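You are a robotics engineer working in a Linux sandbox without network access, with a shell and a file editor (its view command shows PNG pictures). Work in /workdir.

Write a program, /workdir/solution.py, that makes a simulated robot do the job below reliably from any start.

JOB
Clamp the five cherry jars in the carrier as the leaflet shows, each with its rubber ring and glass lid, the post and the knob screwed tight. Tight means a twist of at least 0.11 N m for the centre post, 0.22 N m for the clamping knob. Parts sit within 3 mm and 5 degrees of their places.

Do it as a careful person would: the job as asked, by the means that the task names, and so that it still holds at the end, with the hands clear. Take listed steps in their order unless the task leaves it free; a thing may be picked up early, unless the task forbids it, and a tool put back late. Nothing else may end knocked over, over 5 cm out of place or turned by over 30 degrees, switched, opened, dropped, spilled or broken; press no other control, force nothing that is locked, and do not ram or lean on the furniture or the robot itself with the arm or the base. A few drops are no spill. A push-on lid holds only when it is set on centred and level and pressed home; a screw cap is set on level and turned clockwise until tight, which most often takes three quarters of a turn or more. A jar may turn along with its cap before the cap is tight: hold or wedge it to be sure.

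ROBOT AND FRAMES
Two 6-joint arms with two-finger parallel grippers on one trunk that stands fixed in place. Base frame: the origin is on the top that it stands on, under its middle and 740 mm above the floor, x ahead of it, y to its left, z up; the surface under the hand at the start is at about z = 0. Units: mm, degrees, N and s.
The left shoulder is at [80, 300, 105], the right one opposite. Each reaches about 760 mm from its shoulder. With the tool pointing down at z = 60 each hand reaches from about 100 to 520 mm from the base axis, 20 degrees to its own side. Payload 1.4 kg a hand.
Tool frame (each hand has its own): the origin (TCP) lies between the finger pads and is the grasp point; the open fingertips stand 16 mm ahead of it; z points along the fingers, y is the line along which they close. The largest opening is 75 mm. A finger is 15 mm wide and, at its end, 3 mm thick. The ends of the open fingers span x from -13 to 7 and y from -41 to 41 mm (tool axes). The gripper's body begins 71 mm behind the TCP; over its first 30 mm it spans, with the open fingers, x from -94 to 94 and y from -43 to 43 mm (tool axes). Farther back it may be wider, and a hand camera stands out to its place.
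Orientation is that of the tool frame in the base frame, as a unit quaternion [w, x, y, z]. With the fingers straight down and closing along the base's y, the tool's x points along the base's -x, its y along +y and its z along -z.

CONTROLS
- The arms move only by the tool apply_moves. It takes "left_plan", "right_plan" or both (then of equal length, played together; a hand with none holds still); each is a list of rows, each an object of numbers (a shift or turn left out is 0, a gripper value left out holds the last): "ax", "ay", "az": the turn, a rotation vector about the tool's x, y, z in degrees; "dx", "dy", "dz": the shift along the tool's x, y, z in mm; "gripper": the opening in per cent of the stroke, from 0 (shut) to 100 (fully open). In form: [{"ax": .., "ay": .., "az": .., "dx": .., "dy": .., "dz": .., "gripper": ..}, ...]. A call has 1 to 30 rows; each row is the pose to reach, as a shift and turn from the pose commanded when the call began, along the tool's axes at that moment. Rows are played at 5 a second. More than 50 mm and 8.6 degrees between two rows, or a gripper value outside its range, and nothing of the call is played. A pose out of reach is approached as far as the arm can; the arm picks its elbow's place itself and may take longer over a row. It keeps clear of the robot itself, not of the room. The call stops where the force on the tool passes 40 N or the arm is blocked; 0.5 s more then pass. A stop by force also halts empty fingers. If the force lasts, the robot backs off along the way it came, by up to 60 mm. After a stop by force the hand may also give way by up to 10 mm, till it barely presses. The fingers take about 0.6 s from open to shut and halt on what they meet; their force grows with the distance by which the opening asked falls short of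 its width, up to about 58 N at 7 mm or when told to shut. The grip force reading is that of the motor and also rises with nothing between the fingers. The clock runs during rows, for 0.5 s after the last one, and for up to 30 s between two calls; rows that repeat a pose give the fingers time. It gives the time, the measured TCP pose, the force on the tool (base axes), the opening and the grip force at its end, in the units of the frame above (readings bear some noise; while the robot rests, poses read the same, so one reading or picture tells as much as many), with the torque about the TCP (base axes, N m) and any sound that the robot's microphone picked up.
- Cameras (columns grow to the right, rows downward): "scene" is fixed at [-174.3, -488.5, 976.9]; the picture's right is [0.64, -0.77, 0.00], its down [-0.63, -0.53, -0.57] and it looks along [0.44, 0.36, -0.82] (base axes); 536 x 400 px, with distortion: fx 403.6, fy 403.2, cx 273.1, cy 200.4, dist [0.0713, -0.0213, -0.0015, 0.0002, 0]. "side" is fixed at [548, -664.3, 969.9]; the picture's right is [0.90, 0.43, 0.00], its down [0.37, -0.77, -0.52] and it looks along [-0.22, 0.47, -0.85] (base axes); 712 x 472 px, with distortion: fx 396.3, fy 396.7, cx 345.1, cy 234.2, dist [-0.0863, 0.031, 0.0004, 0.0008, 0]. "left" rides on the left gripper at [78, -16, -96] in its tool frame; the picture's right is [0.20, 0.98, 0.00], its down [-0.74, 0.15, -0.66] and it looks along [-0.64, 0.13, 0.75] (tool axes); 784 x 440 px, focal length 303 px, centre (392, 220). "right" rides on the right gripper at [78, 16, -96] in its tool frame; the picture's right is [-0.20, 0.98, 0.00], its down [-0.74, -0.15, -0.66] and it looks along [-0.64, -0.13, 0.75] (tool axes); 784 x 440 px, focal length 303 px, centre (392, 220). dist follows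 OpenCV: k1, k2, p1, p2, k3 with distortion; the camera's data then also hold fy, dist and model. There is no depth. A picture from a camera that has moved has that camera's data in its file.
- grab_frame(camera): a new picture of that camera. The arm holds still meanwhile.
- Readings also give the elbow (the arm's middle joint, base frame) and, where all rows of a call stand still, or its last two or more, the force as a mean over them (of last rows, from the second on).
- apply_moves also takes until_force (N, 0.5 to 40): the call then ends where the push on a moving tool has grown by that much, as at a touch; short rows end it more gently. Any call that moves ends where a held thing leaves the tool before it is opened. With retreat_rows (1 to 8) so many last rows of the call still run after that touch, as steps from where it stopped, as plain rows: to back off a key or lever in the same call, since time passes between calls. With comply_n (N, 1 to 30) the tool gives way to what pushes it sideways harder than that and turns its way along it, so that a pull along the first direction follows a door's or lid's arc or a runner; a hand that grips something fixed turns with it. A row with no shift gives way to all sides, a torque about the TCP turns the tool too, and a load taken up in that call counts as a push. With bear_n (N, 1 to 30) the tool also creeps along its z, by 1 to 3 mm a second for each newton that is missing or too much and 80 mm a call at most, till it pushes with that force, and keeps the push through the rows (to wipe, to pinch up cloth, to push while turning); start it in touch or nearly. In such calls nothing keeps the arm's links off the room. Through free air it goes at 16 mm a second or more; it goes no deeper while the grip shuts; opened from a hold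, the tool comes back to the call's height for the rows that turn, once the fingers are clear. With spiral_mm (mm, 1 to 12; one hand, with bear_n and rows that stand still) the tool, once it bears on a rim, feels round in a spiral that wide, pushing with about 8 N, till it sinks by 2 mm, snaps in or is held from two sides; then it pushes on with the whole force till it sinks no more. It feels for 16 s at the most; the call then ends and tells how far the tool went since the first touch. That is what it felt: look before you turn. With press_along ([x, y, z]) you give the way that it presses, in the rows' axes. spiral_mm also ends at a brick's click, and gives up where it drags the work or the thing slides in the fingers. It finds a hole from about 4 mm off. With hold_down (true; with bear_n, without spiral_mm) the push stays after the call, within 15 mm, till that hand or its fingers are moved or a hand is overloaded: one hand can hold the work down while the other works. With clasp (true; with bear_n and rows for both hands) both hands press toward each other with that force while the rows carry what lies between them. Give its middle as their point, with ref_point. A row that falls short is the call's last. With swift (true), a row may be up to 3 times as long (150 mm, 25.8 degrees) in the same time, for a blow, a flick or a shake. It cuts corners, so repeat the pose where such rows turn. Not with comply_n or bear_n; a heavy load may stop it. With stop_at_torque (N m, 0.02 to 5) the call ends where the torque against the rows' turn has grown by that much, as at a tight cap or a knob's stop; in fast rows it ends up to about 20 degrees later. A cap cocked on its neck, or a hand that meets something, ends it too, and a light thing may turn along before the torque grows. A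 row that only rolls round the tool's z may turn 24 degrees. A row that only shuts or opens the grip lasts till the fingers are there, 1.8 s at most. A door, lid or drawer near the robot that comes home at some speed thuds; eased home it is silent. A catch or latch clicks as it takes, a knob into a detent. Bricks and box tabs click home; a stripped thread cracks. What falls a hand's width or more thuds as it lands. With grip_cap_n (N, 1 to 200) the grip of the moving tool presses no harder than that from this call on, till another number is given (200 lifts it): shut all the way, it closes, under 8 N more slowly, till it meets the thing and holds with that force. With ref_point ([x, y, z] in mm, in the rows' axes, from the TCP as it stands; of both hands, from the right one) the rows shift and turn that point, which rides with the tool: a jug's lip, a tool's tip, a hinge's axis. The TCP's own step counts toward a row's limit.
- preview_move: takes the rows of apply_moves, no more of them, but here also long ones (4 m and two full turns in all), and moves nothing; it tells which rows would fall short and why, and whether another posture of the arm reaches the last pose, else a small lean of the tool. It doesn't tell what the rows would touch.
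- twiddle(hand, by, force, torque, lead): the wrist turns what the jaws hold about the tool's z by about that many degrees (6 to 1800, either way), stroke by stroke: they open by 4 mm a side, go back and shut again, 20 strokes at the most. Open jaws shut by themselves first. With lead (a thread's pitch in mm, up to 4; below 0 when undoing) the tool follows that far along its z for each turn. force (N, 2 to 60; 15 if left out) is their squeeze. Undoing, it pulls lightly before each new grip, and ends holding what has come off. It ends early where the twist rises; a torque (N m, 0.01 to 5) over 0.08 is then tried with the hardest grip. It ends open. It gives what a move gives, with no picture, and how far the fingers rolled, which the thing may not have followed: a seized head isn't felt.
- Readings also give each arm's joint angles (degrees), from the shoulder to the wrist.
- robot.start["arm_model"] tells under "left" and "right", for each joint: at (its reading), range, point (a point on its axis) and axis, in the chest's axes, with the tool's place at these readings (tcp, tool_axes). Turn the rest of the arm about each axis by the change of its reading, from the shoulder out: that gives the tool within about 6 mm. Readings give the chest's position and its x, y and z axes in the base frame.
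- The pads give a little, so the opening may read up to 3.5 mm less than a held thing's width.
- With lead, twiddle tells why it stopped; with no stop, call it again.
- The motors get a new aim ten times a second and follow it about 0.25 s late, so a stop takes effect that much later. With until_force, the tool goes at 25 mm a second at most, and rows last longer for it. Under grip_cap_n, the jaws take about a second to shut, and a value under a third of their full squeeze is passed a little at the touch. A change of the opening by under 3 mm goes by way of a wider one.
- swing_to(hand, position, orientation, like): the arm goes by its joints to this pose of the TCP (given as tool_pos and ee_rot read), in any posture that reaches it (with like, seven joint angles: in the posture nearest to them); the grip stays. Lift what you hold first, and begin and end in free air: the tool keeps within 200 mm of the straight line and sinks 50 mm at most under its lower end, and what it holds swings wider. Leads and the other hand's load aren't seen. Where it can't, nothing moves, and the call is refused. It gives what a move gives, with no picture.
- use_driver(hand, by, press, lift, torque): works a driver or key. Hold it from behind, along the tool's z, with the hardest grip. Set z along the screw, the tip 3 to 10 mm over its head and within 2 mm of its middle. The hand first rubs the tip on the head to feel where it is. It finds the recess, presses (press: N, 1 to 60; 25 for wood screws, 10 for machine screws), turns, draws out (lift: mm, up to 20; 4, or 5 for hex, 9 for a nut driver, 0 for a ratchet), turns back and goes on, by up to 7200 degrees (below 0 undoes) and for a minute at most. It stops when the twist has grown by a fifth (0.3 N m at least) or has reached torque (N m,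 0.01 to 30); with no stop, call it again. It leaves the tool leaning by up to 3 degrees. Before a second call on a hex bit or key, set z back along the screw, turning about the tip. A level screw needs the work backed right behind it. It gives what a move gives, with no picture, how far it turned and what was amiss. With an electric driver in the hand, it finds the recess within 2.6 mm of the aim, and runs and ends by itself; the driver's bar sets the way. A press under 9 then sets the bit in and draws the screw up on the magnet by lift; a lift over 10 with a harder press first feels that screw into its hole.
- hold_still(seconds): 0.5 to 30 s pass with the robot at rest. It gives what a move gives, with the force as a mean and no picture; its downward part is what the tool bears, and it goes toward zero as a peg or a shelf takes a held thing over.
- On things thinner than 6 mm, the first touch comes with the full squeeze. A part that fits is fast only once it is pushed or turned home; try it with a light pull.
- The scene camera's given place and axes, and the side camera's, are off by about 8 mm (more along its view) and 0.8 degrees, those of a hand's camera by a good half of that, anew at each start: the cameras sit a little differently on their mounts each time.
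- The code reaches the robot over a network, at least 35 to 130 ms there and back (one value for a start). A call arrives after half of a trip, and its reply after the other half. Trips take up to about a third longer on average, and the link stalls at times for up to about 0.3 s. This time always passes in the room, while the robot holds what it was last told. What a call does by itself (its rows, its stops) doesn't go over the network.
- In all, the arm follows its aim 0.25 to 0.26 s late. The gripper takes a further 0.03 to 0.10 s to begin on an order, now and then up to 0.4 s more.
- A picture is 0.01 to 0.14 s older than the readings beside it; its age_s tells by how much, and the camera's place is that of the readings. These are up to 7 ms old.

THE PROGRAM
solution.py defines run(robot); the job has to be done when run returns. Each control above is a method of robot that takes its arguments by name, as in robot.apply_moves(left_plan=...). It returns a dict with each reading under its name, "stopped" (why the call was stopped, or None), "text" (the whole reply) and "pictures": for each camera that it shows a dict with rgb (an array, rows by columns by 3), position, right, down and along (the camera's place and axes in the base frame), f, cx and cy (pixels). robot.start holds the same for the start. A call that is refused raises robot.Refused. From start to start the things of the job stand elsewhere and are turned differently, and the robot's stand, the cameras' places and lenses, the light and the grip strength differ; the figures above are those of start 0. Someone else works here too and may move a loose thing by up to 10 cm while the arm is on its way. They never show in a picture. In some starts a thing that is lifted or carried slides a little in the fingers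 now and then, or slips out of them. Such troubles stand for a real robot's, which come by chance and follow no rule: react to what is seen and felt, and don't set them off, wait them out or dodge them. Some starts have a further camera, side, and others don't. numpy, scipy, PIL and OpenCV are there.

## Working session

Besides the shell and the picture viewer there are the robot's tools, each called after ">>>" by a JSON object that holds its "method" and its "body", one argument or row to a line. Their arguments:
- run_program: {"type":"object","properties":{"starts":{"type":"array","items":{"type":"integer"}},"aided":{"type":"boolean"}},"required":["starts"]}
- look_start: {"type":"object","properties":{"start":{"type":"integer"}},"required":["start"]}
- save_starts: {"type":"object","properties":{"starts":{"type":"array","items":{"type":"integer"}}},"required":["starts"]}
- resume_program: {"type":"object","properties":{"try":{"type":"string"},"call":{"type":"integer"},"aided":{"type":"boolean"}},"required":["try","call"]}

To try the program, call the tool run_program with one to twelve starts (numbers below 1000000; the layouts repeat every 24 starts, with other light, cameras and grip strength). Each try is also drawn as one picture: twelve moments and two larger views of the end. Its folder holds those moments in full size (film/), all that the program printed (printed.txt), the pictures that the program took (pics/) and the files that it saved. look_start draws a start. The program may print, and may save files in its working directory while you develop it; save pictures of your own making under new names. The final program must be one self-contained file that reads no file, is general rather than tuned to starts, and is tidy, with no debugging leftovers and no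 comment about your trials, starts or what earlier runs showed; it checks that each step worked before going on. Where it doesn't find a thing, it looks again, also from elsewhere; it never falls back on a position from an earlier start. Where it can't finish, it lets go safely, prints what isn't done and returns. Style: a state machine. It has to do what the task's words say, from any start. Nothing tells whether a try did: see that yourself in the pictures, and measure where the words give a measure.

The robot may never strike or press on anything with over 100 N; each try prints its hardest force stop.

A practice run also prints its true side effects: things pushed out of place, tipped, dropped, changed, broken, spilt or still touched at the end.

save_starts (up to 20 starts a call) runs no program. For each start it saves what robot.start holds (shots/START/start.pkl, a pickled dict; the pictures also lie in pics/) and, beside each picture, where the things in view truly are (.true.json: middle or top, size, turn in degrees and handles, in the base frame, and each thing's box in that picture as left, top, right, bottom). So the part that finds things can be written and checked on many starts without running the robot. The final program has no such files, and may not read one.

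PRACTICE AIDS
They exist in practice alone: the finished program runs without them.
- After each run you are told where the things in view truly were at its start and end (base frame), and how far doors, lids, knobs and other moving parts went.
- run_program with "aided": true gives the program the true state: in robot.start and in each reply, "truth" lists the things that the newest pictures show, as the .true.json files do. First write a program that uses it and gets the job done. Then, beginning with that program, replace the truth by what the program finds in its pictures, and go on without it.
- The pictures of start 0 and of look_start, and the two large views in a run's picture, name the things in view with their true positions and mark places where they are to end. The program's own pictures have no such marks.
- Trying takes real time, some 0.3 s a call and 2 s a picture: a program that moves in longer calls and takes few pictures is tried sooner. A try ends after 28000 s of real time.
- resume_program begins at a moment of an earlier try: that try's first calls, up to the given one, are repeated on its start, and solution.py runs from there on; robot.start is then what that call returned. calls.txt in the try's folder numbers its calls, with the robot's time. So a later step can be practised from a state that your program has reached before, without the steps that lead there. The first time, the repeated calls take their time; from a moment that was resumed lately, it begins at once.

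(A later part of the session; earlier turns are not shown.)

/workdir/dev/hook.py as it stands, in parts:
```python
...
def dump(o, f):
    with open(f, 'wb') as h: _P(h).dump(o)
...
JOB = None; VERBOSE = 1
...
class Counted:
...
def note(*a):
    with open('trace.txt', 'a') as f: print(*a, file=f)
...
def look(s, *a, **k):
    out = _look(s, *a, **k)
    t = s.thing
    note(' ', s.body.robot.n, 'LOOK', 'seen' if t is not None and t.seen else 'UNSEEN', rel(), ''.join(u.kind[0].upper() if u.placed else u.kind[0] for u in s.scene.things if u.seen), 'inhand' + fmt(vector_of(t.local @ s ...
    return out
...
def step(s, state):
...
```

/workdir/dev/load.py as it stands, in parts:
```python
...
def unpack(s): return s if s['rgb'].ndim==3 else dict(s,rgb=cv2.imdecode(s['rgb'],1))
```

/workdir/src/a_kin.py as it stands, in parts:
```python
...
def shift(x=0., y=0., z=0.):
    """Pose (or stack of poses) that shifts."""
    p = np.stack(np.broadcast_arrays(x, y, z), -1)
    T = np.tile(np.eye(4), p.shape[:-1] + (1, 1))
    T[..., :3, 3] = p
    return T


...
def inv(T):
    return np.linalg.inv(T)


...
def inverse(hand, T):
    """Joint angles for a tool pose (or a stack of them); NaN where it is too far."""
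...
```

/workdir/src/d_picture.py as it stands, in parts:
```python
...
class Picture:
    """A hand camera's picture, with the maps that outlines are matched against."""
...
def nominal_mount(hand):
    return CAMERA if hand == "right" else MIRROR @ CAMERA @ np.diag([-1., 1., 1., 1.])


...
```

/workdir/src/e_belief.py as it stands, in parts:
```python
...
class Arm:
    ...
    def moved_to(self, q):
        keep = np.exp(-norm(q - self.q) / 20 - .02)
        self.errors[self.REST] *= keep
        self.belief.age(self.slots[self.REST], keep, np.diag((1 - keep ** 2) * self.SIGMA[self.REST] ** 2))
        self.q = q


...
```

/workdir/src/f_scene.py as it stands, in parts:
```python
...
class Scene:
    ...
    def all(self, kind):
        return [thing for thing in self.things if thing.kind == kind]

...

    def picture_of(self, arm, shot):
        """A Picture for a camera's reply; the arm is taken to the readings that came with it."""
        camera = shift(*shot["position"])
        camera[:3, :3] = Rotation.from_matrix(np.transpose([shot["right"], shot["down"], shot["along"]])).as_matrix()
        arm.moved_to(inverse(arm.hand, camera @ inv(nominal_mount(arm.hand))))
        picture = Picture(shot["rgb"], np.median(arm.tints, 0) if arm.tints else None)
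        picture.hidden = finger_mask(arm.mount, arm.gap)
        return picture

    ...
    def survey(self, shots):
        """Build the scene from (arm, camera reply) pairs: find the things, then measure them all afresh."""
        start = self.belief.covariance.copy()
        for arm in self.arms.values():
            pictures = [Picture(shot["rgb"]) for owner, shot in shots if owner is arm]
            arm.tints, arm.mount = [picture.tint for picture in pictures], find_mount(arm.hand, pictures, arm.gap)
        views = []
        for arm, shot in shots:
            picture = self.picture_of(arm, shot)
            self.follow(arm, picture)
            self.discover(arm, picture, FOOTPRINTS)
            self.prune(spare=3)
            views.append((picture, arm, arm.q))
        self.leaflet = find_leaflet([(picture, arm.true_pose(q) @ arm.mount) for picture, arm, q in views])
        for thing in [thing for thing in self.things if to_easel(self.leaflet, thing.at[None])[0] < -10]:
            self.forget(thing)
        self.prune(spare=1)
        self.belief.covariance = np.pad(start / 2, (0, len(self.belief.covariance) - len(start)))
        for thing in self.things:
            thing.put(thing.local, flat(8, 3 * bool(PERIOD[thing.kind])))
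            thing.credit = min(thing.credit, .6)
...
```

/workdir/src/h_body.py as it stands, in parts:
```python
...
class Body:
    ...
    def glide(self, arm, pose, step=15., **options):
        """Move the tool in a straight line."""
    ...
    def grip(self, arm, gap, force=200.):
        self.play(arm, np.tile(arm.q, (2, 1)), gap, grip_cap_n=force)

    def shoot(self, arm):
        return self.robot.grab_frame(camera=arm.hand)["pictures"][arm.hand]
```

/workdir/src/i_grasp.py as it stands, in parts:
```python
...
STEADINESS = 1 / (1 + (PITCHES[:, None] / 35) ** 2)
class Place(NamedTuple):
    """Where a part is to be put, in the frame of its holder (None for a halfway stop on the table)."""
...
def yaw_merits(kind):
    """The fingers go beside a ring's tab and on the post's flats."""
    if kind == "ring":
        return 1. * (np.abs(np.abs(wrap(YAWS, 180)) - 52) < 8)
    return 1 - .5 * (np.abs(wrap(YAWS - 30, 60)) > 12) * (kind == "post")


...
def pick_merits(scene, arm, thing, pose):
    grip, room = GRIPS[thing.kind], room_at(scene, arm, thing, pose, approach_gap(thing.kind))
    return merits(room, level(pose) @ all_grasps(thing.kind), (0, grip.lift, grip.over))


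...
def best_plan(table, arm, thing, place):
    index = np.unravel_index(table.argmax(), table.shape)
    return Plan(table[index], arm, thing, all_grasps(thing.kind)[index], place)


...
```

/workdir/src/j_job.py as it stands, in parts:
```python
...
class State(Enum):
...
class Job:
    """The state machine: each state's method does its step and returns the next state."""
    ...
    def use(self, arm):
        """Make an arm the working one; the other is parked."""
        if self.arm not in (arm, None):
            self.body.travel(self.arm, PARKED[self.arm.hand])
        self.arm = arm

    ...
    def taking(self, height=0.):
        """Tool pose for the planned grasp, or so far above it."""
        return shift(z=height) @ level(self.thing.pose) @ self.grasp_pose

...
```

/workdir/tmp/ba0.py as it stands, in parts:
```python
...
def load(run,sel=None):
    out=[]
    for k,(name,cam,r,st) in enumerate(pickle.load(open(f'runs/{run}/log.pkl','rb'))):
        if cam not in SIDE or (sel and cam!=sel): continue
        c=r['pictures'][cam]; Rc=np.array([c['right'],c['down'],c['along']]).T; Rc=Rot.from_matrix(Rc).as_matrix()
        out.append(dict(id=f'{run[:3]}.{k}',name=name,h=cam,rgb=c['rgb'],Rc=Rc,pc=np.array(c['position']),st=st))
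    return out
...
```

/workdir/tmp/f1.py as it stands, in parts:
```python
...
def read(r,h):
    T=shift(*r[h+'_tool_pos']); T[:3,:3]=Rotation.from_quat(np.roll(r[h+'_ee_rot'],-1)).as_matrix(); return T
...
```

```bash
cd /workdir; cat src/j_job.py dev/hook.py dev/x.py dev/load.py dev/show.py
```

```text
# ---------------------------------------------------------------- the job

# The leaflet's steps, with the height of each part on its holder.
STEPS = {"post": 8., "jar": 8., "ring": 65., "lid": 68., "star": 87.5, "washer": 111.5, "knob": 121.5}
TORQUES = {"post": .18, "knob": .33}
SURVEY = np.array([(25, -12, 78, 70, 0, 0), (22, 0, 95, 80, -45, 90), (0, 15, 75, 82, -45, 90), (-6, -16, 104, 83, 10, 85),
                   (-30, 8, 85, 82, -45, 90), (-58, -3, 95, 83, -42, 90), (-88, 12, 72, 82, -40, 105),
                   (-45, -18, 104, 83, -10, -85), (-6, 15, 78, 81, 44, -105)], float)


def places_for(scene, kind):
    """The places of a kind that are still empty."""
    carrier, raised = scene.one("carrier"), shift(z=STEPS[kind])
    if kind == "jar":
        places = [Place(carrier, raised @ turn(Z, angle) @ shift(POCKET_RADIUS)) for angle in FIVE]
    else:
        places = [Place(holder, raised) for holder in (scene.all("jar") if kind in ("ring", "lid") else [carrier])]
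    return [place for place in places
            if not any(thing.placed and norm(thing.at - place.pose[:3, 3]) < 20 for thing in scene.all(kind))]


def offset_of(thing, place):
    """How far a thing is from its place: sideways, above, in tilt and in the turn that counts."""
    local = inv(place.pose) @ thing.pose
    period = 360 / len(turns_of(thing.kind))
    return norm(local[:2, 3]), local[2, 3], tilt_of(local), abs(wrap(yaw_of(local), period)) * (period > YAW_STEP)


class State(Enum):
    SURVEY = "survey"
    CHOOSE = "choose"
    SEARCH = "search"
    APPROACH = "approach"
    GRASP = "grasp"
    CARRY = "carry"
    SEAT = "seat"
    SCREW = "screw"
    RELEASE = "release"
    CHECK = "check"
    RECOVER = "recover"
    FINISH = "finish"


class Job:
    """The state machine: each state's method does its step and returns the next state."""

    def __init__(self, robot):
        self.scene = Scene()
        self.body = Body(robot, self.scene)
        self.arm = self.thing = self.grasp_pose = self.place = None
        self.turn = 0.

    def run(self, state=State.SURVEY):
        while state:
            state = self.step(state)

    def step(self, state):
        return getattr(self, state.value)()

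    # ------------------------------------------------------------ shared moves

    def use(self, arm):
        """Make an arm the working one; the other is parked."""
        if self.arm not in (arm, None):
            self.body.travel(self.arm, PARKED[self.arm.hand])
        self.arm = arm

    def look(self, *wanted):
        """Take a picture with the working arm; wanted things are also sought a little off their places."""
        arm, scene = self.arm, self.scene
        picture = scene.picture_of(arm, self.body.shoot(arm))
        scene.follow(arm, picture)
        for thing in wanted:
            if not thing.seen:
                doubt = [4, .5, 4, 2, 8, 2] if thing is arm.held else np.add(flat(7, 10), [0, 0, 2, 3, 3, 0]) * (not thing.placed)
                if scene.measure(arm, picture, thing, doubt).absent:
                    thing.credit = min(thing.credit, 0)
        scene.refind(arm, picture)
        return all(thing.seen for thing in wanted)

    def taking(self, height=0.):
        """Tool pose for the planned grasp, or so far above it."""
        return shift(z=height) @ level(self.thing.pose) @ self.grasp_pose

    def placing(self, height=0.):
        """Tool pose that has the held thing in its place, or so far above it."""
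        return shift(z=height) @ self.place.pose @ turn(Z, self.turn) @ inv(self.thing.local)

    def highest(self, pose_at, low, high):
        """The posture at the greatest height within reach."""
        qs = self.arm.joints_for(pose_at(np.linspace(high, low, 6)))
        return qs[np.argmax(joint_room(qs) > min(3, joint_room(qs).max() - .01))]

    # ------------------------------------------------------------ states

    def survey(self):
        scene, body, shots = self.scene, self.body, []
        for hand, arm in scene.arms.items():
            body.sweep(arm, np.array([arm.q[0], -5, 72, 70, 0, 0]))
            body.sweep(arm, PARKED[hand])
        for hand, arm in scene.arms.items():
            for q in SURVEY:
                body.sweep(arm, MIRRORED[hand] * q)
                shots.append((arm, body.shoot(arm)))
            body.sweep(arm, PARKED[hand])
        frontal = shots[::len(SURVEY)]
        scene.survey([shot for i, shot in enumerate(shots) if i % len(SURVEY)] + frontal)
        body.take(body.reply)
        return State.CHOOSE

    def choose(self):
        scene = self.scene
        if scene.one("stand") and not scene.one("post"):
            scene.add("post", shift(z=7), [.7, .7, .5, 1, 1, 17], scene.one("stand")).credit = 1
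        kind = next((kind for kind in STEPS if places_for(scene, kind)), None)
        if kind is None:
            return State.FINISH
        things = [thing for thing in scene.all(kind) if not thing.placed and thing not in scene.missed(kind)]
        if not things:
            return State.SEARCH
        plan = plan_for(scene, things, places_for(scene, kind))
        if plan is None:
            raise Trouble(f"no grasp is within reach for a {kind}")
        self.use(plan.arm)
        self.thing, self.grasp_pose, self.place = plan.thing, plan.grasp, plan.place
        return State.APPROACH

    def approach(self):
        thing, planned = self.thing, self.thing.pose
        over = GRIPS[thing.kind].over
        for short in (90, 0):
            self.body.travel(self.arm, self.highest(self.taking, over, over + 15), short, approach_gap(thing.kind))
            self.look(thing)
            change = difference(thing.pose, planned)
            if thing.credit < .5 or norm(change[:3]) > 12 or abs(change[5]) > 12:
                return State.CHOOSE
        return State.GRASP

    def grasp(self):
        body, arm, thing, grip = self.body, self.arm, self.thing, GRIPS[self.thing.kind]
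        if not body.glide(arm, self.taking()):
            raise Trouble(f"the hand met something on its way down to a {thing.kind}")
        body.settle(arm, self.taking(), 1.5)
        self.look(thing)
        body.settle(arm, self.taking(), .8)
        body.grip(arm, 0, grip.force)
        if not -5 < arm.gap - grip.width < 3:
            raise Trouble(f"the fingers missed a {thing.kind}")
        local = inv(arm.pose) @ thing.pose
        local[1, 3] *= .2
        yaw = {"post": 10, "ring": 3, "star": 2}.get(thing.kind, 0)
        thing.put(local, [1.2, .7, 1.2, 1, 2, yaw], arm)
        arm.held = thing
        body.glide(arm, shift(z=grip.lift) @ arm.pose, 8)
        self.look(thing)
        return State.CARRY

    def carry(self):
        body, arm, thing, place = self.body, self.arm, self.thing, self.place
        hover = HOVER + GRIPS[thing.kind].mouth * (place.holder is not None)
        turns = turns_of(thing.kind)
        table = place_merits(self.scene, arm, thing, place, place.pose @ turn(Z, turns) @ inv(thing.local))
        if not table.any():
            raise Trouble(f"a {thing.kind} cannot be put down as it is held")
        self.turn = turns[table.argmax()]
        for short in (90, 0):
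            body.travel(arm, self.highest(self.placing, hover, hover + 20), short)
            self.look(thing)
        for _ in range(3):
            body.settle(arm, self.placing(hover), .4)
            self.look(thing)
            if norm(difference(self.placing(hover), arm.pose)[:2]) < .6:
                break
        return State.SEAT

    def seat(self):
        body, arm, thing, place = self.body, self.arm, self.thing, self.place
        mouth = GRIPS[thing.kind].mouth * (place.holder is not None)
        screwed = thing.kind in TORQUES and place.holder is not None
        if mouth:
            body.glide(arm, self.placing(mouth + 2), 4)
            body.glide(arm, self.placing(mouth - 4), 3)
            if offset_of(thing, place)[1] > mouth - 1.5:
                self.look(thing)
                body.play(arm, np.tile(arm.q, (3, 1)), bear_n=8, spiral_mm=4, press_along=list(-arm.pose[2, :3]))
                self.look(thing)
                if offset_of(thing, place)[1] > mouth - 1.5:
                    raise Trouble(f"a {thing.kind} does not go on")
        if screwed:
            return State.SCREW
        body.glide(arm, shift(z=-.5 - offset_of(thing, place)[1]) @ arm.pose, 5)
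        self.look(thing)
        return State.RELEASE

    def screw(self):
        body, arm, thing, place = self.body, self.arm, self.thing, self.place
        grasp = inv(level(thing.pose)) @ arm.pose
        steps = np.arange(-240, 241, 6.)
        for stroke in range(40):
            start = arm.pose
            axis = shift(*place.pose[:2, 3])
            tools = shift(z=thing.at[2]) @ axis @ turn(Z, yaw_of(thing.pose) + steps) @ grasp
            free = merits(room_at(self.scene, arm, thing, place.pose, release_gap(thing.kind)), tools, (0,)) > .3
            ahead, behind = np.argmin(np.r_[free[39::-1], False]), np.argmin(np.r_[free[41:], False])
            way = tools[40 - ahead:41][::-1]
            rows = paced(arm.hand, arm.joints_for(way), 40)
            done = not body.play(arm, np.vstack([rows, rows[-1]]), stop_at_torque=TORQUES[thing.kind])
            self.look(thing)
            if done:
                return State.RELEASE
            body.grip(arm, release_gap(thing.kind))
            count = (ahead + behind) // 10 * 10
            rows = paced(arm.hand, arm.joints_for(tools[40 - ahead:41 - ahead + count]), 44)
            body.play(arm, np.vstack([rows, rows[-1]]))
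            body.settle(arm, tools[40 - ahead + count], .8)
            body.grip(arm, 0, 20)
            thing.loosen([1, .5, 1, 1, 1, 10])
        raise Trouble(f"the {thing.kind} does not get tight")

    def release(self):
        body, arm, thing, place = self.body, self.arm, self.thing, self.place
        body.grip(arm, release_gap(thing.kind))
        pose = thing.pose if place.holder is None else inv(place.holder.pose) @ thing.pose
        thing.put(pose, [1.5, 1.5, 2, 2, 2, 3 * bool(PERIOD[thing.kind])], place.holder)
        arm.held = None
        body.glide(arm, shift(z=GRIPS[thing.kind].over) @ arm.pose, 10)
        return State.CHECK

    def check(self):
        thing, place = self.thing, self.place
        self.look(thing)
        if place.holder is not None:
            local = place.local @ turn(Z, yaw_of(inv(place.local) @ thing.local) * (thing.kind in ("post", "ring", "star")))
            slack = .1 if thing.kind in TORQUES else .6
            thing.put(local, [slack, slack, .3, .2, .2, 2 * bool(PERIOD[thing.kind])], place.holder)
            thing.placed = True
        else:
            thing.put(upright([*thing.at[:2], 0], yaw_of(thing.pose)), flat(2, 2 * bool(PERIOD[thing.kind])))
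        return State.CHOOSE

    def finish(self):
        self.use(None)


def run(robot):
    Job(robot).run()


# ================= DEV HOOKS =================
import pickle, time, os, io, traceback, gzip
np.set_printoptions(precision=1, suppress=True, linewidth=170)
class _P(pickle.Pickler):
    def persistent_id(s, o):
        if isinstance(o, type) and o.__name__ in ('Scene','Belief','Arm','Thing','Body','Job','Plan','Place','Grip','State') : return o.__name__
        if isinstance(o, Counted): return 'ROBOT'
class _U(pickle.Unpickler):
    def persistent_load(s, n): return globals().get(n)
def dump(o, f):
    with open(f, 'wb') as h: _P(h).dump(o)
def undump(f): return _U(open(f, 'rb')).load()
Thing.placed = False
JOB = None; VERBOSE = 1
def fmt(v, d=1): return '[' + ' '.join(f'{x:.{d}f}' for x in np.ravel(v)) + ']'
def rel():
    j = JOB
    if j is None or j.arm is None or j.thing is None or j.thing not in j.scene.things: return ''
    if j.statename in ('approach', 'grasp') and j.arm.held is None: return 'hand' + fmt(difference(j.arm.pose, j.taking()))
    if j.place is None: return ''
    T = inv(j.place.pose) @ j.thing.pose
    return 'rel' + fmt(T[:3, 3]) + f' tilt {tilt_of(T):.1f} yaw {yaw_of(T):.0f}'
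class Counted:
    def __init__(s, r, n=0): s.r = r; s.n = n; s.start = r.start; s.Refused = r.Refused; s.last = r.start; s.log = []; s.truth = r.start.get('truth'); s.kw = None
    def __getattr__(s, k):
        f = getattr(s.r, k)
        def g(**kw):
            out = f(**kw); s.n += 1
            if k != 'grab_frame': s.last = out; s.kw = kw
            s.truth = out.get('truth') or s.truth
            s.log.append((s.n, k, kw, {a: b for a, b in out.items() if a != 'pictures'}))
            return out
        return g
def _wrap_epoch(name):
    f = getattr(Thing, name)
    def g(s, *a, **k):
        s.epoch = getattr(s, 'epoch', 0) + 1; s.uid = getattr(s, 'uid', None) or time.time_ns()
        return f(s, *a, **k)
    setattr(Thing, name, g)
_wrap_epoch('put'); _wrap_epoch('loosen')
def note(*a):
    with open('trace.txt', 'a') as f: print(*a, file=f)
_take = Body.take
def take(s, r):
    out = _take(s, r)
    if JOB is not None and JOB.arm is not None and getattr(s.robot, 'kw', None):
        h = JOB.arm.hand; kw = s.robot.kw; s.robot.kw = None
        more = ' | '.join(l for l in r['text'].split('\n') if not l.startswith(('left_', 'right_', 'chest', 'time', 'stopped', 'left joints', 'right joints', 'truth')))
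        note(' ', s.robot.n, f"{len(kw.get(h + '_plan', []))}r", rel(), 'F' + fmt(r[h + '_force'], 0), f"Tz {r[h + '_ft_torque'][2]:.2f} gap {r[h + '_finger_gap']:.1f}/{r[h + '_gripper_force']:.0f}",
             *[k for k in kw if k not in (h + '_plan', 'grip_cap_n')], ('STOP ' + r['stopped']) if r['stopped'] else '', more[:200])
    return out
Body.take = take
_picture_of = Scene.picture_of
def picture_of(s, arm, shot):
    if JOB is not None and s.leaflet is not None:
        small = dict(shot, rgb=cv2.imencode('.png', shot['rgb'], [cv2.IMWRITE_PNG_COMPRESSION, 1])[1])
        dump((s, arm.hand, small, JOB.statename + ' ' + (JOB.thing.kind if JOB.thing else '')), f'look{JOB.body.robot.n:04d}.pkl')
    return _picture_of(s, arm, shot)
Scene.picture_of = picture_of
_look = Job.look
def look(s, *a, **k):
    out = _look(s, *a, **k)
    t = s.thing
    note(' ', s.body.robot.n, 'LOOK', 'seen' if t is not None and t.seen else 'UNSEEN', rel(), ''.join(u.kind[0].upper() if u.placed else u.kind[0] for u in s.scene.things if u.seen), 'inhand' + fmt(vector_of(t.local @ s.grasp_pose)) if t is not None and t is s.arm.held else '')
    return out
Job.look = look
_step = Job.step
STOP = lambda job, state: False
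def step(s, state):
    global JOB
    JOB = s; s.statename = state.value; n = s.body.robot.n
    if state.value != 'survey':
        dump((s, n, state.value), f'ck{n:04d}_{state.value}.pkl')
        if STOP(s, state): note('STOPPED AT', n, state.value); return None
    t = s.thing
    more = ''
    if state.value == 'approach':
        g = s.grasp_pose; more = f"{s.arm.hand} at {fmt(t.at, 0)} pitch {np.degrees(np.arccos(-g[2, 2])):.0f} -> {'SPOT' if s.place.holder is None else ''}{fmt(s.place.pose[:3, 3], 0)}"
    note(n, state.value.upper(), t.kind if t and state.value != 'choose' else '', more, f"t={s.body.reply['time']:.0f} cpu={time.process_time():.0f}")
    return _step(s, state)
Job.step = step
def launch(robot, ck=None, state=None, prepare=None):
    if ck is None: job, state = Job(Counted(robot)), State.SURVEY
    else:
        job, n, name = undump('/workdir/runs/' + ck); job.body.robot = Counted(robot, n); job.body.take(robot.start); state = State(state or name)
    if prepare: prepare(job)
    try: job.run(state)
    except Exception: note(traceback.format_exc()); print(traceback.format_exc()[-600:])
    finally: pickle.dump(job.body.robot.log, open('log.pkl', 'wb'))
def run(robot): launch(robot)
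def run(robot):
    r=Counted(robot); sc=Scene(); b=Body(r,sc); arm=sc.arms['right']; h='right'
    b.sweep(arm,np.array([10,20,80,78,0,20.]))
    def go(tag,rows,**k):
        p0=forward(h,arm.q); q0=arm.q.copy(); t0=b.reply['time']
        rep=b.take(r.apply_moves(right_plan=rows,**k)); d=vector_of(inv(p0)@forward(h,arm.q))
        note(tag,fmt(d[:3],2),fmt(arm.q-q0,2),fmt(rep['right_force']),'%.1f'%(rep['time']-t0),rep['stopped'] or '')
    for i in range(8): go('zero1',[{'dx':0.}])
    for i in range(8): go('zero5',[{'dx':0.}]*5)
    for i in range(3): go('zero25',[{'dx':0.}]*25)
    for i in range(4):
        q0=arm.q.copy(); b.take(r.hold_still(seconds=2)); note('still',fmt(arm.q-q0,2))
    for s in (1,-1,1):
        for i in range(8): go(f'x{.5*s}',[{'dx':.5*s}])
    for s in (1,-1,1):
        for i in range(6): go(f'y{.5*s}',[{'dy':.5*s}]*2)
    for i in range(6):
        go('down',[{'dz':float(z)} for z in (2,4,6,6)]); go('up',[{'dz':-float(z)} for z in (2,4,6,6)])
    for i in range(6):
        go('down1',[{'dz':6.}]); go('up1',[{'dz':-6.}])
    pickle.dump(r.log,open('log.pkl','wb'))
import os; os.environ['OMP_NUM_THREADS']='1'; os.environ['OPENBLAS_NUM_THREADS']='1'
import json,pickle,time,glob,sys
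for _f in sorted(glob.glob('src/[ab]_*.py'))+['dev/dims.py']+sorted(glob.glob('src/[c-z]_*.py'))+['dev/viz.py','dev/hook.py']: exec(compile(open('/workdir/'+_f).read(),_f,'exec'))
np.set_printoptions(precision=2,suppress=True,linewidth=170)
def draw(im,ol,scale=1,col=None):
    for (x,y),s in zip(ol.pixels,ol.coloured): cv2.circle(im,(int(round((x+.5)*scale-.5)),int(round((y+.5)*scale-.5))),0 if scale<2.5 else 1,col or((0,255,255) if s else (255,0,255)),-1)
def crop(rgb,ols,t='',S=380):
    p=np.vstack([o.pixels for o in ols]); c=(p.min(0)+p.max(0))/2; w=max((p.max(0)-p.min(0)).max()*1.25,50); k=S/w
    im=cv2.warpAffine(rgb,np.array([[k,0,S/2-k*c[0]],[0,k,S/2-k*c[1]]]),(S,S),flags=cv2.INTER_CUBIC)
    for o in ols:
        for q,s in zip(o.pixels,o.coloured): cv2.circle(im,tuple(np.round((q-c)*k+S/2).astype(int).tolist()),1 if k>2 else 0,(0,255,255) if s else (255,0,255),-1)
    return lab(im,t)
def cam_of(p):
    T=shift(*p['position']); T[:3,:3]=Rotation.from_matrix(np.array([p['right'],p['down'],p['along']]).T).as_matrix(); return T
def truth_things(tr):
    out=[]
    for t in tr:
        k=t['name'].split()[1]; p=np.array(list(t['centre'][:2])+[t['foot_top_z'][0]],float); y=t['yaw']
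        if k=='ring': p[:2]-=polar(4.5,y)
        if k in('carrier','star'): y+=90
        out.append((k,upright(p,y)))
    return out
def adj(T):
    A=np.zeros((6,6)); R=T[:3,:3]; A[:3,:3]=A[3:,3:]=R; A[:3,3:]=np.radians(np.cross(T[:3,3],R.T).T); return A
def unpack(s): return s if s['rgb'].ndim==3 else dict(s,rgb=cv2.imdecode(s['rgb'],1))
exec(open('dev/load.py').read())
def replay(f,scale=1,box=(0,0,784,440),do=True,raw=False):
    sc,h,s,tag=undump(f)[:4]; s=unpack(s); arm=sc.arms[h]; pic=sc.picture_of(arm,s)
    if do: sc.follow(arm,pic)
    x0,y0,x1,y1=box; im=cv2.resize(s['rgb'],None,fx=scale,fy=scale,interpolation=cv2.INTER_CUBIC)
    view=inv(arm.pose@arm.mount)
    for t in sc.things*(not raw):
        T=view@t.pose
        if T[2,3]<-50 or norm(T[:3,3])>500: continue
        o=Outline(pic,t.kind,T,[(u.kind,view@u.pose) for u in sc.things if u is not t and norm(u.at-t.at)<150])
        if len(o.points): draw(im,o,scale,(0,255,255) if t.seen else (255,0,255))
    return lab(im[int(y0*scale):int(y1*scale),int(x0*scale):int(x1*scale)],f'{f[-8:-4]} {tag}')
if __name__=='__main__':
    run=glob.glob(f'runs/{sys.argv[1]}*')[0]; fs=sorted(glob.glob(run+'/look*.pkl'))
    a=sys.argv[2]; raw='r' in a; a=a.strip('r')
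    if '-' in a: lo,hi=map(int,a.split('-')); fs=[f for f in fs if lo<=int(f[-8:-4])<=hi]
    elif a!='all': fs=[f for f in fs if int(f[-8:-4]) in map(int,a.split(','))]
    scale=float(sys.argv[3]) if len(sys.argv)>3 else 1; box=eval(sys.argv[4]) if len(sys.argv)>4 else (150,0,650,400)
    sheet([replay(f,scale,box,raw=raw) for f in fs],max(int(1620/((box[2]-box[0])*scale)),1),'tmp/a.png'); print([f[-8:-4] for f in fs])
```

View /workdir/start0/pics/000_side.png

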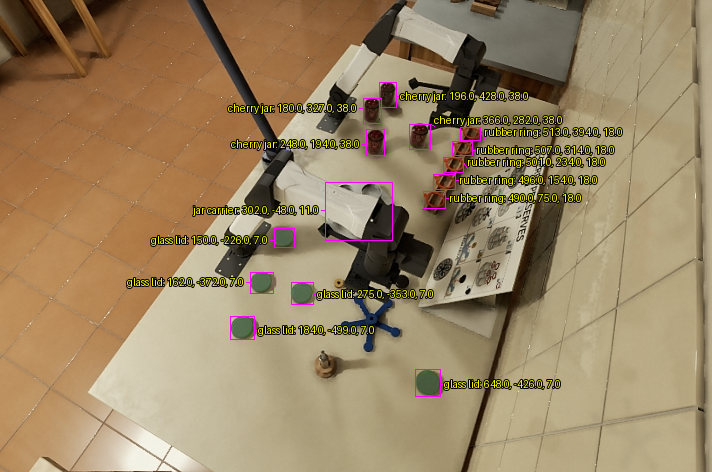

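```bash
cd /workdir; ls runs runs/013*/ | head -60; tail -30 runs/013*/trace.txt; cat dev/viz.py; ls shots/0 shots/0/pics; python -c "
import json;d=json.load(open('shots/0/pics/000_scene.true.json'));print(json.dumps(d)[:2500])"
```

```text
runs:
003_start0
004_start0
005_start0
007_start0
007_start3
008_start0
008_start3
009_start24
009_start27
009_start28
009_start29
009_start30
009_start33
009_start37
009_start38
009_start40
009_start42
009_start44
009_start46
010_start0
011_start0
012_start0
013_start0
013_start33
014_start33

runs/013_start0/:
calls.txt
ck0044_approach.pkl
ck0044_choose.pkl
ck0046_approach.pkl
ck0046_choose.pkl
ck0049_grasp.pkl
ck0054_carry.pkl
ck0062_seat.pkl
film
film.png
log.pkl
look0046.pkl
look0047.pkl
look0049.pkl
look0051.pkl
look0054.pkl
look0056.pkl
look0058.pkl
look0062.pkl
look0065.pkl
look0067.pkl
pics
printed.txt
solution.py
trace.txt

runs/013_start33/:
calls.txt
ck0044_approach.pkl
ck0044_choose.pkl
ck0048_grasp.pkl
ck0053_carry.pkl
import cv2, numpy as np, pickle
def sheet(ims,cols,out,scale=1):
    ims=[cv2.resize(i,None,fx=scale,fy=scale,interpolation=cv2.INTER_CUBIC) if scale!=1 else i for i in ims]
    H=max(i.shape[0] for i in ims);W=max(i.shape[1] for i in ims)
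    ims=[cv2.copyMakeBorder(i,0,H-i.shape[0],0,W-i.shape[1],cv2.BORDER_CONSTANT) for i in ims]
    while len(ims)%cols: ims.append(np.zeros_like(ims[0]))
    cv2.imwrite(out,np.vstack([np.hstack(ims[i:i+cols]) for i in range(0,len(ims),cols)])[:,:,::-1])
def lab(im,t):
    im=np.ascontiguousarray(im).copy(); cv2.putText(im,str(t),(4,16),0,0.55,(255,255,0),2); return im
def plot(series,title='',W=320,H=260,line=True):
    im=np.full((H,W,3),255,np.uint8); xs=np.concatenate([np.asarray(s[0],float) for s in series]); ys=np.concatenate([np.asarray(s[1],float) for s in series])
    x0,x1,y0,y1=np.nanmin(xs),np.nanmax(xs)+1e-9,np.nanmin(ys),np.nanmax(ys)+1e-9
    f=lambda x,y:(int(10+(x-x0)/(x1-x0)*(W-20)),int(H-16-(y-y0)/(y1-y0)*(H-40)))
    if y0<0<y1: cv2.line(im,f(x0,0),f(x1,0),(200,200,200))
    if x0<0<x1: cv2.line(im,f(0,y0),f(0,y1),(200,200,200))
    for (x,y),c in zip(series,[(0,0,220),(220,0,0),(0,150,0),(0,0,0),(200,0,200),(0,180,180)]*3):
        p=[f(a,b) for a,b in zip(x,y) if np.isfinite(a+b)]
        for a in p: cv2.circle(im,a,2,c,-1)
        if line: cv2.polylines(im,[np.array(p)],False,c)
    cv2.putText(im,f'{title} y {y0:.2f}..{y1:.2f}',(2,12),0,.42,(0,0,0)); cv2.putText(im,f'x {x0:.2f}..{x1:.2f}',(2,H-3),0,.42,(0,0,0)); return im
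shots/0:
pics
start.pkl

shots/0/pics:
000_left.json
000_left.png
000_left.true.json
000_right.json
000_right.png
000_right.true.json
000_scene.json
000_scene.png
000_scene.true.json
000_side.json
000_side.png
000_side.true.json
{"time_s": 0.0, "things": [{"name": "jar carrier", "centre": [302.0, -48.0, 11.0], "size": [208.0, 208.0, 22.0], "yaw": -80.0, "tilt": 0, "foot_top_z": [0.0, 22.0], "box": [226, 171, 297, 231]}, {"name": "cherry jar", "centre": [366.0, 282.0, 38.0], "size": [56.0, 56.0, 75.0], "yaw": 0.0, "tilt": 0, "foot_top_z": [0.0, 75.0], "box": [185, 112, 206, 139]}, {"name": "rubber ring", "centre": [513.0, 394.0, 18.0], "size": [66.0, 57.0, 3.0], "yaw": 176.0, "tilt": 0, "foot_top_z": [16.0, 19.0], "box": [195, 84, 210, 96]}, {"name": "glass lid", "centre": [184.0, -499.0, 7.0], "size": [57.0, 57.0, 13.0], "yaw": 73.0, "tilt": 0, "foot_top_z": [0.0, 13.0], "box": [362, 319, 388, 346]}, {"name": "cherry jar", "centre": [248.0, 194.0, 38.0], "size": [56.0, 56.0, 75.0], "yaw": 130.0, "tilt": 0, "foot_top_z": [0.0, 75.0], "box": [176, 148, 199, 176]}, {"name": "rubber ring", "centre": [507.0, 314.0, 18.0], "size": [66.0, 57.0, 3.0], "yaw": 176.0, "tilt": 0, "foot_top_z": [16.0, 19.0], "box": [211, 95, 229, 108]}, {"name": "glass lid", "centre": [162.0, -372.0, 7.0], "size": [57.0, 57.0, 13.0], "yaw": -24.0, "tilt": 0, "foot_top_z": [0.0, 13.0], "box": [313, 293, 337, 318]}, {"name": "cherry jar", "centre": [692.0, 243.0, 38.0], "size": [56.0, 56.0, 75.0], "yaw": -174.0, "tilt": 0, "foot_top_z": [0.0, 75.0], "box": [263, 65, 279, 90]}, {"name": "rubber ring", "centre": [501.0, 234.0, 18.0], "size": [66.0, 57.0, 3.0], "yaw": 176.0, "tilt": 0, "foot_top_z": [16.0, 19.0], "box": [227, 106, 245, 120]}, {"name": "glass lid", "centre": [648.0, -426.0, 7.0], "size": [57.0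, 57.0, 13.0], "yaw": 36.0, "tilt": 0, "foot_top_z": [0.0, 13.0], "box": [427, 183, 449, 201]}, {"name": "cherry jar", "centre": [180.0, 327.0, 38.0], "size": [56.0, 56.0, 75.0], "yaw": -131.0, "tilt": 0, "foot_top_z": [0.0, 75.0], "box": [127, 140, 152, 167]}, {"name": "rubber ring", "centre": [496.0, 154.0, 18.0], "size": [66.0, 57.0, 3.0], "yaw": 176.0, "tilt": 0, "foot_top_z": [16.0, 19.0], "box": [244, 119, 263, 132]}, {"name": "glass lid", "centre": [150.0, -226.0, 7.0], "size": [57.0, 57.0, 13.0], "yaw": 71.0, "tilt": 0, "foot_top_z": [0.0, 13.0], "box": [265, 263, 282, 283]}, {"name": "cherry jar", "centre": [196.0, 428.0, 38.0], "size": [56.0, 56.0, 75.0], "yaw": 43.0, "tilt": 0, "foot_top_z": [0.0, 75.0], "box": [127, 127, 134, 146]}, {"name": "rubber ring", "centre": [490.0, 75.0, 18.0], "size": [66.0, 57.0, 3.0], "yaw": 176.0, "tilt": 0, "foot_top_z": [16.0, 19.0], "box": [262, 131, 280, 145]}, {"natail: option used in invalid context -- 3
```

```bash
cd /workdir; python -c "
import pickle
L=pickle.load(open('runs/013_start33/log.pkl','rb'))
g=[l for l in L if l[1]=='grab_frame'][30]; print(g[3].keys()); print(g[3]['text'][:600])
g=[l for l in L if l[1]=='apply_moves'][60]; print(g[3].keys()); print(g[3]['text'][:900])
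"; grep -n "" runs/013_start33/trace.txt | tail -n 75 | cut -c1-170
```

```text
dict_keys(['stopped', 'text', 'taken', 'truth'])
taken
dict_keys(['stopped', 'text', 'time', 'left_tool_pos', 'left_ee_rot', 'left_force', 'left_ft_torque', 'left_finger_gap', 'left_gripper_force', 'left_joint angles', 'left_elbow', 'right_tool_pos', 'right_ee_rot', 'right_force', 'right_ft_torque', 'right_finger_gap', 'right_gripper_force', 'right_joint angles', 'right_elbow', "right joints allow a turn about the tool's z of", 'chest position', 'chest axes', 'truth'])
time: 164.9
left_tool_pos: [264.7, 503.1, 316.8]
left_ee_rot: [0.349, -0.35, 0.856, 0.151]
left_force: [0.3, -0.1, 0.1]
left_ft_torque: [0.02, 0.02, -0.03]
left_finger_gap: 75.0
left_gripper_force: 0.0
left_joint angles: [-44.2, -14.5, 0.0, 79.5, 70.3, 90.9, -0.1]
left_elbow: [27.0, 268.0, 360.9]
right_tool_pos: [321.2, 50.8, 87.8]
right_ee_rot: [-0.021, 0.974, -0.227, -0.001]
right_force: [-2.6, -3.6, -0.3]
right_ft_torque: [0.03, -0.02, -0.03]
right_finger_gap: 27.0
right_gripper_force: 0.1
right_joint angles: [58.8, 34.6, 0.0, 67.7, 75.4, 89.2, -94.9]
right_elbow: [148.0, -154.9, 322.0]
right joints allow a turn about the tool's z of: [220.0, -20.0]
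chest position: [0.1, 0.1, 105.0]
chest axes: [[1.0, 0.0, 0.0], [0.0, 1.0, 0.0], [0.0, 0.0, 1.0]]
361:  370 LOOK UNSEEN rel[0.4 0.1 1.3] tilt 0.1 yaw 43 llsllwsP inhand[2.9 0.2 24.2 -0.1 -0.9 -0.2]
362:370 RELEASE jar  t=584 cpu=51
363:  371 2r rel[0.8 0.0 1.3] tilt 0.6 yaw 43 F[2 -1 0] Tz 0.00 gap 65.0/0  
364:  372 7r rel[0.8 0.0 1.3] tilt 0.6 yaw 43 F[-2 3 -2] Tz -0.02 gap 65.0/0  
365:372 CHECK jar  t=588 cpu=51
366:  373 LOOK UNSEEN rel[0.8 0.0 1.3] tilt 0.6 yaw 43 llsklws 
367:373 CHOOSE   t=588 cpu=51
368:373 APPROACH jar left at [145 7 0] pitch 0 -> [272 12 8] t=588 cpu=52
369:  374 6r hand[73.6 -20.8 75.2 -2.6 1.0 -12.2] F[1 -2 1] Tz 0.02 gap 75.0/0  
370:  375 LOOK seen hand[77.6 -19.1 74.3 -2.5 0.9 -12.3] cljJllwP 
371:  376 5r hand[1.3 1.3 63.1 -0.2 -0.1 0.0] F[2 -2 1] Tz -0.01 gap 75.0/0  
372:  377 LOOK seen hand[0.4 0.9 63.0 -0.0 -0.1 -0.4] cljlP 
373:377 GRASP jar  t=593 cpu=53
374:  378 7r hand[-0.7 1.5 1.7 -0.3 -0.2 0.1] F[-1 2 0] Tz 0.00 gap 75.0/0  
375:  379 3r hand[-0.3 -0.8 -1.2 -0.2 0.0 0.1] F[-1 2 -0] Tz 0.01 gap 75.0/0  
376:  380 LOOK UNSEEN hand[0.4 -1.5 -0.9 -0.2 0.0 -0.1] cP 
377:  381 3r hand[-1.3 -0.5 -0.3 0.0 -0.2 -0.3] F[-1 1 0] Tz 0.00 gap 75.0/0  
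378:  382 3r hand[-0.1 1.0 -0.0 0.1 -0.2 0.1] F[1 -2 -1] Tz -0.02 gap 75.0/0  
379:  383 3r hand[0.1 -0.3 -0.1 0.1 0.0 0.1] F[-1 3 -0] Tz 0.02 gap 75.0/0  
380:  384 2r hand[0.4 -0.6 0.3 0.1 0.1 -0.0] F[0 -3 0] Tz -0.04 gap 55.0/35  
381:  385 6r rel[109.9 -67.1 14.8] tilt 1.1 yaw 144 F[0 0 -3] Tz 0.00 gap 55.0/35  
382:  386 LOOK UNSEEN rel[110.4 -65.7 14.0] tilt 1.2 yaw 144 clP inhand[1.1 0.7 0.3 0.8 -0.5 -0.0]
383:386 CARRY jar  t=605 cpu=53
384:  387 10r rel[73.5 -43.0 36.6] tilt 0.5 yaw 110 F[-0 2 -2] Tz 0.00 gap 55.0/35  
385:  388 LOOK seen rel[75.0 -40.4 31.2] tilt 0.4 yaw 110 csjkJP inhand[-0.5 0.5 4.5 0.3 0.3 -0.0]
386:  389 12r rel[-1.9 -3.0 42.0] tilt 0.7 yaw 65 F[-0 -1 -2] Tz 0.00 gap 55.0/35  
387:  390 LOOK UNSEEN rel[-0.9 -1.3 42.0] tilt 0.8 yaw 65 lkllwsP inhand[-0.5 0.5 4.5 0.3 0.3 -0.0]
388:  391 4r rel[-1.1 -0.7 20.0] tilt 0.2 yaw 65 F[0 -1 -1] Tz 0.01 gap 55.0/35  
389:  392 3r rel[-0.4 -1.2 19.5] tilt 0.2 yaw 65 F[1 -2 -1] Tz 0.02 gap 55.0/34  
390:  393 3r rel[0.4 -0.2 20.1] tilt 0.1 yaw 65 F[-2 1 -3] Tz -0.02 gap 55.0/34  
391:  394 3r rel[-0.2 -0.2 19.9] tilt 0.1 yaw 65 F[-1 2 -3] Tz -0.02 gap 55.0/34  
392:  395 LOOK UNSEEN rel[0.0 1.7 18.7] tilt 0.2 yaw 65 lkllwsP inhand[-0.5 0.5 4.5 0.3 0.3 -0.0]
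393:  396 3r rel[0.0 0.2 19.4] tilt 0.3 yaw 65 F[1 -2 -2] Tz 0.00 gap 55.0/35  
394:  397 LOOK UNSEEN rel[0.2 1.7 18.6] tilt 0.2 yaw 65 lkllwsP inhand[-0.5 0.5 4.5 0.3 0.3 -0.0]
395:  398 3r rel[1.0 -0.2 20.6] tilt 0.1 yaw 65 F[0 0 -3] Tz -0.02 gap 55.0/35  
396:  399 3r rel[0.9 -2.0 19.8] tilt 0.3 yaw 65 F[1 -2 -2] Tz -0.03 gap 55.0/35  
397:  400 3r rel[-0.4 -0.9 20.0] tilt 0.1 yaw 65 F[1 -2 -2] Tz -0.02 gap 55.0/35  
398:  401 3r rel[-0.2 -0.0 20.6] tilt 0.1 yaw 65 F[-1 2 -4] Tz 0.00 gap 55.0/35  
399:  402 LOOK UNSEEN rel[-0.2 1.3 20.1] tilt 0.2 yaw 65 lkllwsP inhand[-0.5 0.5 4.5 0.3 0.3 -0.0]
400:402 SEAT jar  t=624 cpu=55
401:  403 4r rel[-0.8 -0.3 17.2] tilt 0.0 yaw 65 F[1 -0 -3] Tz 0.01 gap 55.0/35  
402:  404 5r rel[0.3 -0.7 10.6] tilt 0.3 yaw 65 F[1 -0 -1] Tz 0.04 gap 55.0/35  
403:  405 5r rel[0.9 0.1 0.1] tilt 0.3 yaw 64 F[-0 1 -2] Tz 0.03 gap 55.0/35  
404:  406 LOOK UNSEEN rel[1.1 0.6 0.7] tilt 0.4 yaw 65 lkllwsP inhand[-0.5 0.5 4.5 0.3 0.3 -0.0]
405:406 RELEASE jar  t=630 cpu=56
406:  407 2r rel[-0.0 0.3 0.7] tilt 0.4 yaw 65 F[0 -2 -0] Tz 0.01 gap 65.0/0  
407:  408 7r rel[-0.0 0.3 0.7] tilt 0.4 yaw 65 F[-0 0 -1] Tz -0.02 gap 65.0/0  
408:408 CHECK jar  t=633 cpu=56
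409:  409 LOOK UNSEEN rel[-0.0 0.3 0.7] tilt 0.4 yaw 65 llkllwsP 
410:409 CHOOSE   t=633 cpu=56
411:409 APPROACH ring left at [491 244 16] pitch 0 -> [272 90 73] t=633 cpu=58
412:  410 10r hand[-50.4 -75.8 82.5 -0.0 -0.4 -11.0] F[-2 1 -1] Tz -0.02 gap 75.0/0  
413:  411 LOOK UNSEEN hand[-49.1 -75.7 82.8 -0.0 -0.3 -11.0] lJJkrJP 
414:  412 5r hand[-0.1 -0.7 41.0 0.1 0.1 -0.1] F[-3 2 -1] Tz 0.00 gap 75.0/0  
415:  413 LOOK seen hand[0.6 -1.6 41.1 0.2 0.1 -0.2] rrr 
416:413 GRASP ring  t=641 cpu=59
417:  414 5r hand[0.6 1.0 0.2 -0.1 -0.4 0.1] F[2 -1 1] Tz 0.06 gap 75.0/0  
418:  415 LOOK seen hand[1.2 -0.5 -0.0 -0.1 -0.3 -0.1] rrr 
419:  416 3r hand[-0.7 0.0 -0.7 0.2 -0.0 -0.2] F[0 -0 -0] Tz 0.01 gap 75.0/0  
420:  417 2r hand[0.0 -0.2 -0.7 0.2 -0.0 -0.2] F[1 -1 1] Tz 0.02 gap 51.5/2  
421:Traceback (most recent call last):
422:  File "solution.py", line 1786, in launch
423:    try: job.run(state)
424:         ~~~~~~~^^^^^^^
425:  File "solution.py", line 1506, in run
426:    state = self.step(state)
427:  File "solution.py", line 1779, in step
428:    return _step(s, state)
429:  File "solution.py", line 1509, in step
430:    return getattr(self, state.value)()
431:           ~~~~~~~~~~~~~~~~~~~~~~~~~~^^
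432:  File "solution.py", line 1599, in grasp
433:    raise Trouble(f"the fingers missed a {thing.kind}")
434:<run_path>.Trouble: the fingers missed a ring
435:
```

```bash
cd /workdir; python - <<'E'
import re
p='src/f_scene.py'; s=open(p).read()
s=s.replace('''    def picture_of(self, arm, shot):
        """A Picture for a camera's reply; the arm is taken to the readings that came with it."""
        camera = shift(*shot["position"])
        camera[:3, :3] = Rotation.from_matrix(np.transpose([shot["right"], shot["down"], shot["along"]])).as_matrix()
        arm.moved_to(inverse(arm.hand, camera @ inv(nominal_mount(arm.hand))))
        picture = Picture(shot["rgb"], np.median(arm.tints, 0) if arm.tints else None)
''','''    def picture_of(self, arm, rgb):
        picture = Picture(rgb, np.median(arm.tints, 0) if arm.tints else None)
''')
s=s.replace('''"""Build the scene from (arm, camera reply) pairs: find the things, then measure them all afresh."""''','''"""Build the scene from (arm, joint angles, image): find the things, then measure them all afresh."""''')
s=s.replace('''[Picture(shot["rgb"]) for owner, shot in shots if owner is arm]''','''[Picture(rgb) for owner, _, rgb in shots if owner is arm]''')
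s=s.replace('''        for arm, shot in shots:
            picture = self.picture_of(arm, shot)
''','''        for arm, q, rgb in shots:
            arm.moved_to(q)
            picture = self.picture_of(arm, rgb)
''').replace("views.append((picture, arm, arm.q))","views.append((picture, arm, q))")
open(p,'w').write(s)
p='src/h_body.py'; s=open(p).read()
s=s.replace('["pictures"][arm.hand]','["pictures"][arm.hand]["rgb"]'); open(p,'w').write(s)
p='src/j_job.py'; s=open(p).read()
s=s.replace("shots.append((arm, body.shoot(arm)))","shots.append((arm, arm.q, body.shoot(arm)))"); open(p,'w').write(s)
p='dev/hook.py'; s=open(p).read()
s=s.replace('''small = dict(shot, rgb=cv2.imencode('.png', shot['rgb'], [cv2.IMWRITE_PNG_COMPRESSION, 1])[1])''','''small = cv2.imencode('.png', shot, [cv2.IMWRITE_PNG_COMPRESSION, 1])[1]''')
open(p,'w').write(s)
p='dev/load.py'; s=open(p).read()
s=s[:s.index('def unpack')]+'''def unpack(s):
    if isinstance(s,dict): s=s['rgb']
    return s if s.ndim==3 else cv2.imdecode(s,1)
'''
open(p,'w').write(s)
p='dev/show.py'; s=open(p).read(); s=s.replace("cv2.resize(s['rgb']","cv2.resize(s"); open(p,'w').write(s)
E
cat tmp/m1.py; cat > dev/x.py <<'E'
def run(robot):
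    global JOB
    job=Job(Counted(robot)); job.step(State.SURVEY)
    sc,b=job.scene,job.body
    try:
        best=None
        for t in sc.all('ring'):
            for arm in sc.arms.values():
                tab=pick_merits(sc,arm,t,t.pose)*yaw_merits('ring')*STEADINESS
                p=best_plan(tab,arm,t,Place(None,t.pose))
                if best is None or p.merit>best.merit: best=p
        job.use(best.arm); job.thing,job.grasp_pose,job.place=best.thing,best.grasp,best.place
        arm,t=job.arm,job.thing
        job.step(State.APPROACH); job.statename='grasp'
        b.glide(arm,job.taking(8)); job.look(t); b.glide(arm,job.taking(),6); job.look(t)
        dump((job,b.robot.n,'grasp'),'ck_atring.pkl'); note('AT RING',b.robot.n)
        for g in (58,56,54,50,44,60,55.5):
            b.grip(arm,g); job.look()
        b.glide(arm,shift(z=15)@arm.pose,8); job.look()
        note(b.robot.truth)
    except Exception: note(traceback.format_exc())
    pickle.dump(b.robot.log,open('log.pkl','wb'))
E
python dev/build.py dev/hook.py dev/x.py
```

```text
exec(open('dev/load.py').read())
ORDER=[1,2,3,4,5,6,7,8,10,11,12,13,14,15,16,17,0,9]
def survey(run):
    V,tr=pickle.load(open(run+'/survey.pkl','rb')); sc=Scene()
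    for a in sc.arms.values(): a.gap=74.9
    sc.survey([(sc.arms[V[i]['hand']],V[i]['pic']) for i in ORDER]); return sc,V,truth_things(tr)
if __name__=='__main__':
  for run in sorted(glob.glob('runs/009_*'))[int(sys.argv[1])::2]:
    t0=time.time(); sc,V,OB=survey(run); print(run[-2:],round(time.time()-t0),end='s')
    for k in FOOTPRINTS:
        L=sorted(sc.all(k),key=lambda t:-t.credit); tr=[T for kk,T in OB if kk==k]
        print('',k,' '.join((f"{min(norm((t.at-T[:3,3])[:2]) for T in tr):.0f}" if tr else f"({t.at[0]:.0f},{t.at[1]:.0f})")+(f"[{t.credit:.1f}]" if t.credit<3 else '') for t in L),end=';')
    print()
1822 lines
```

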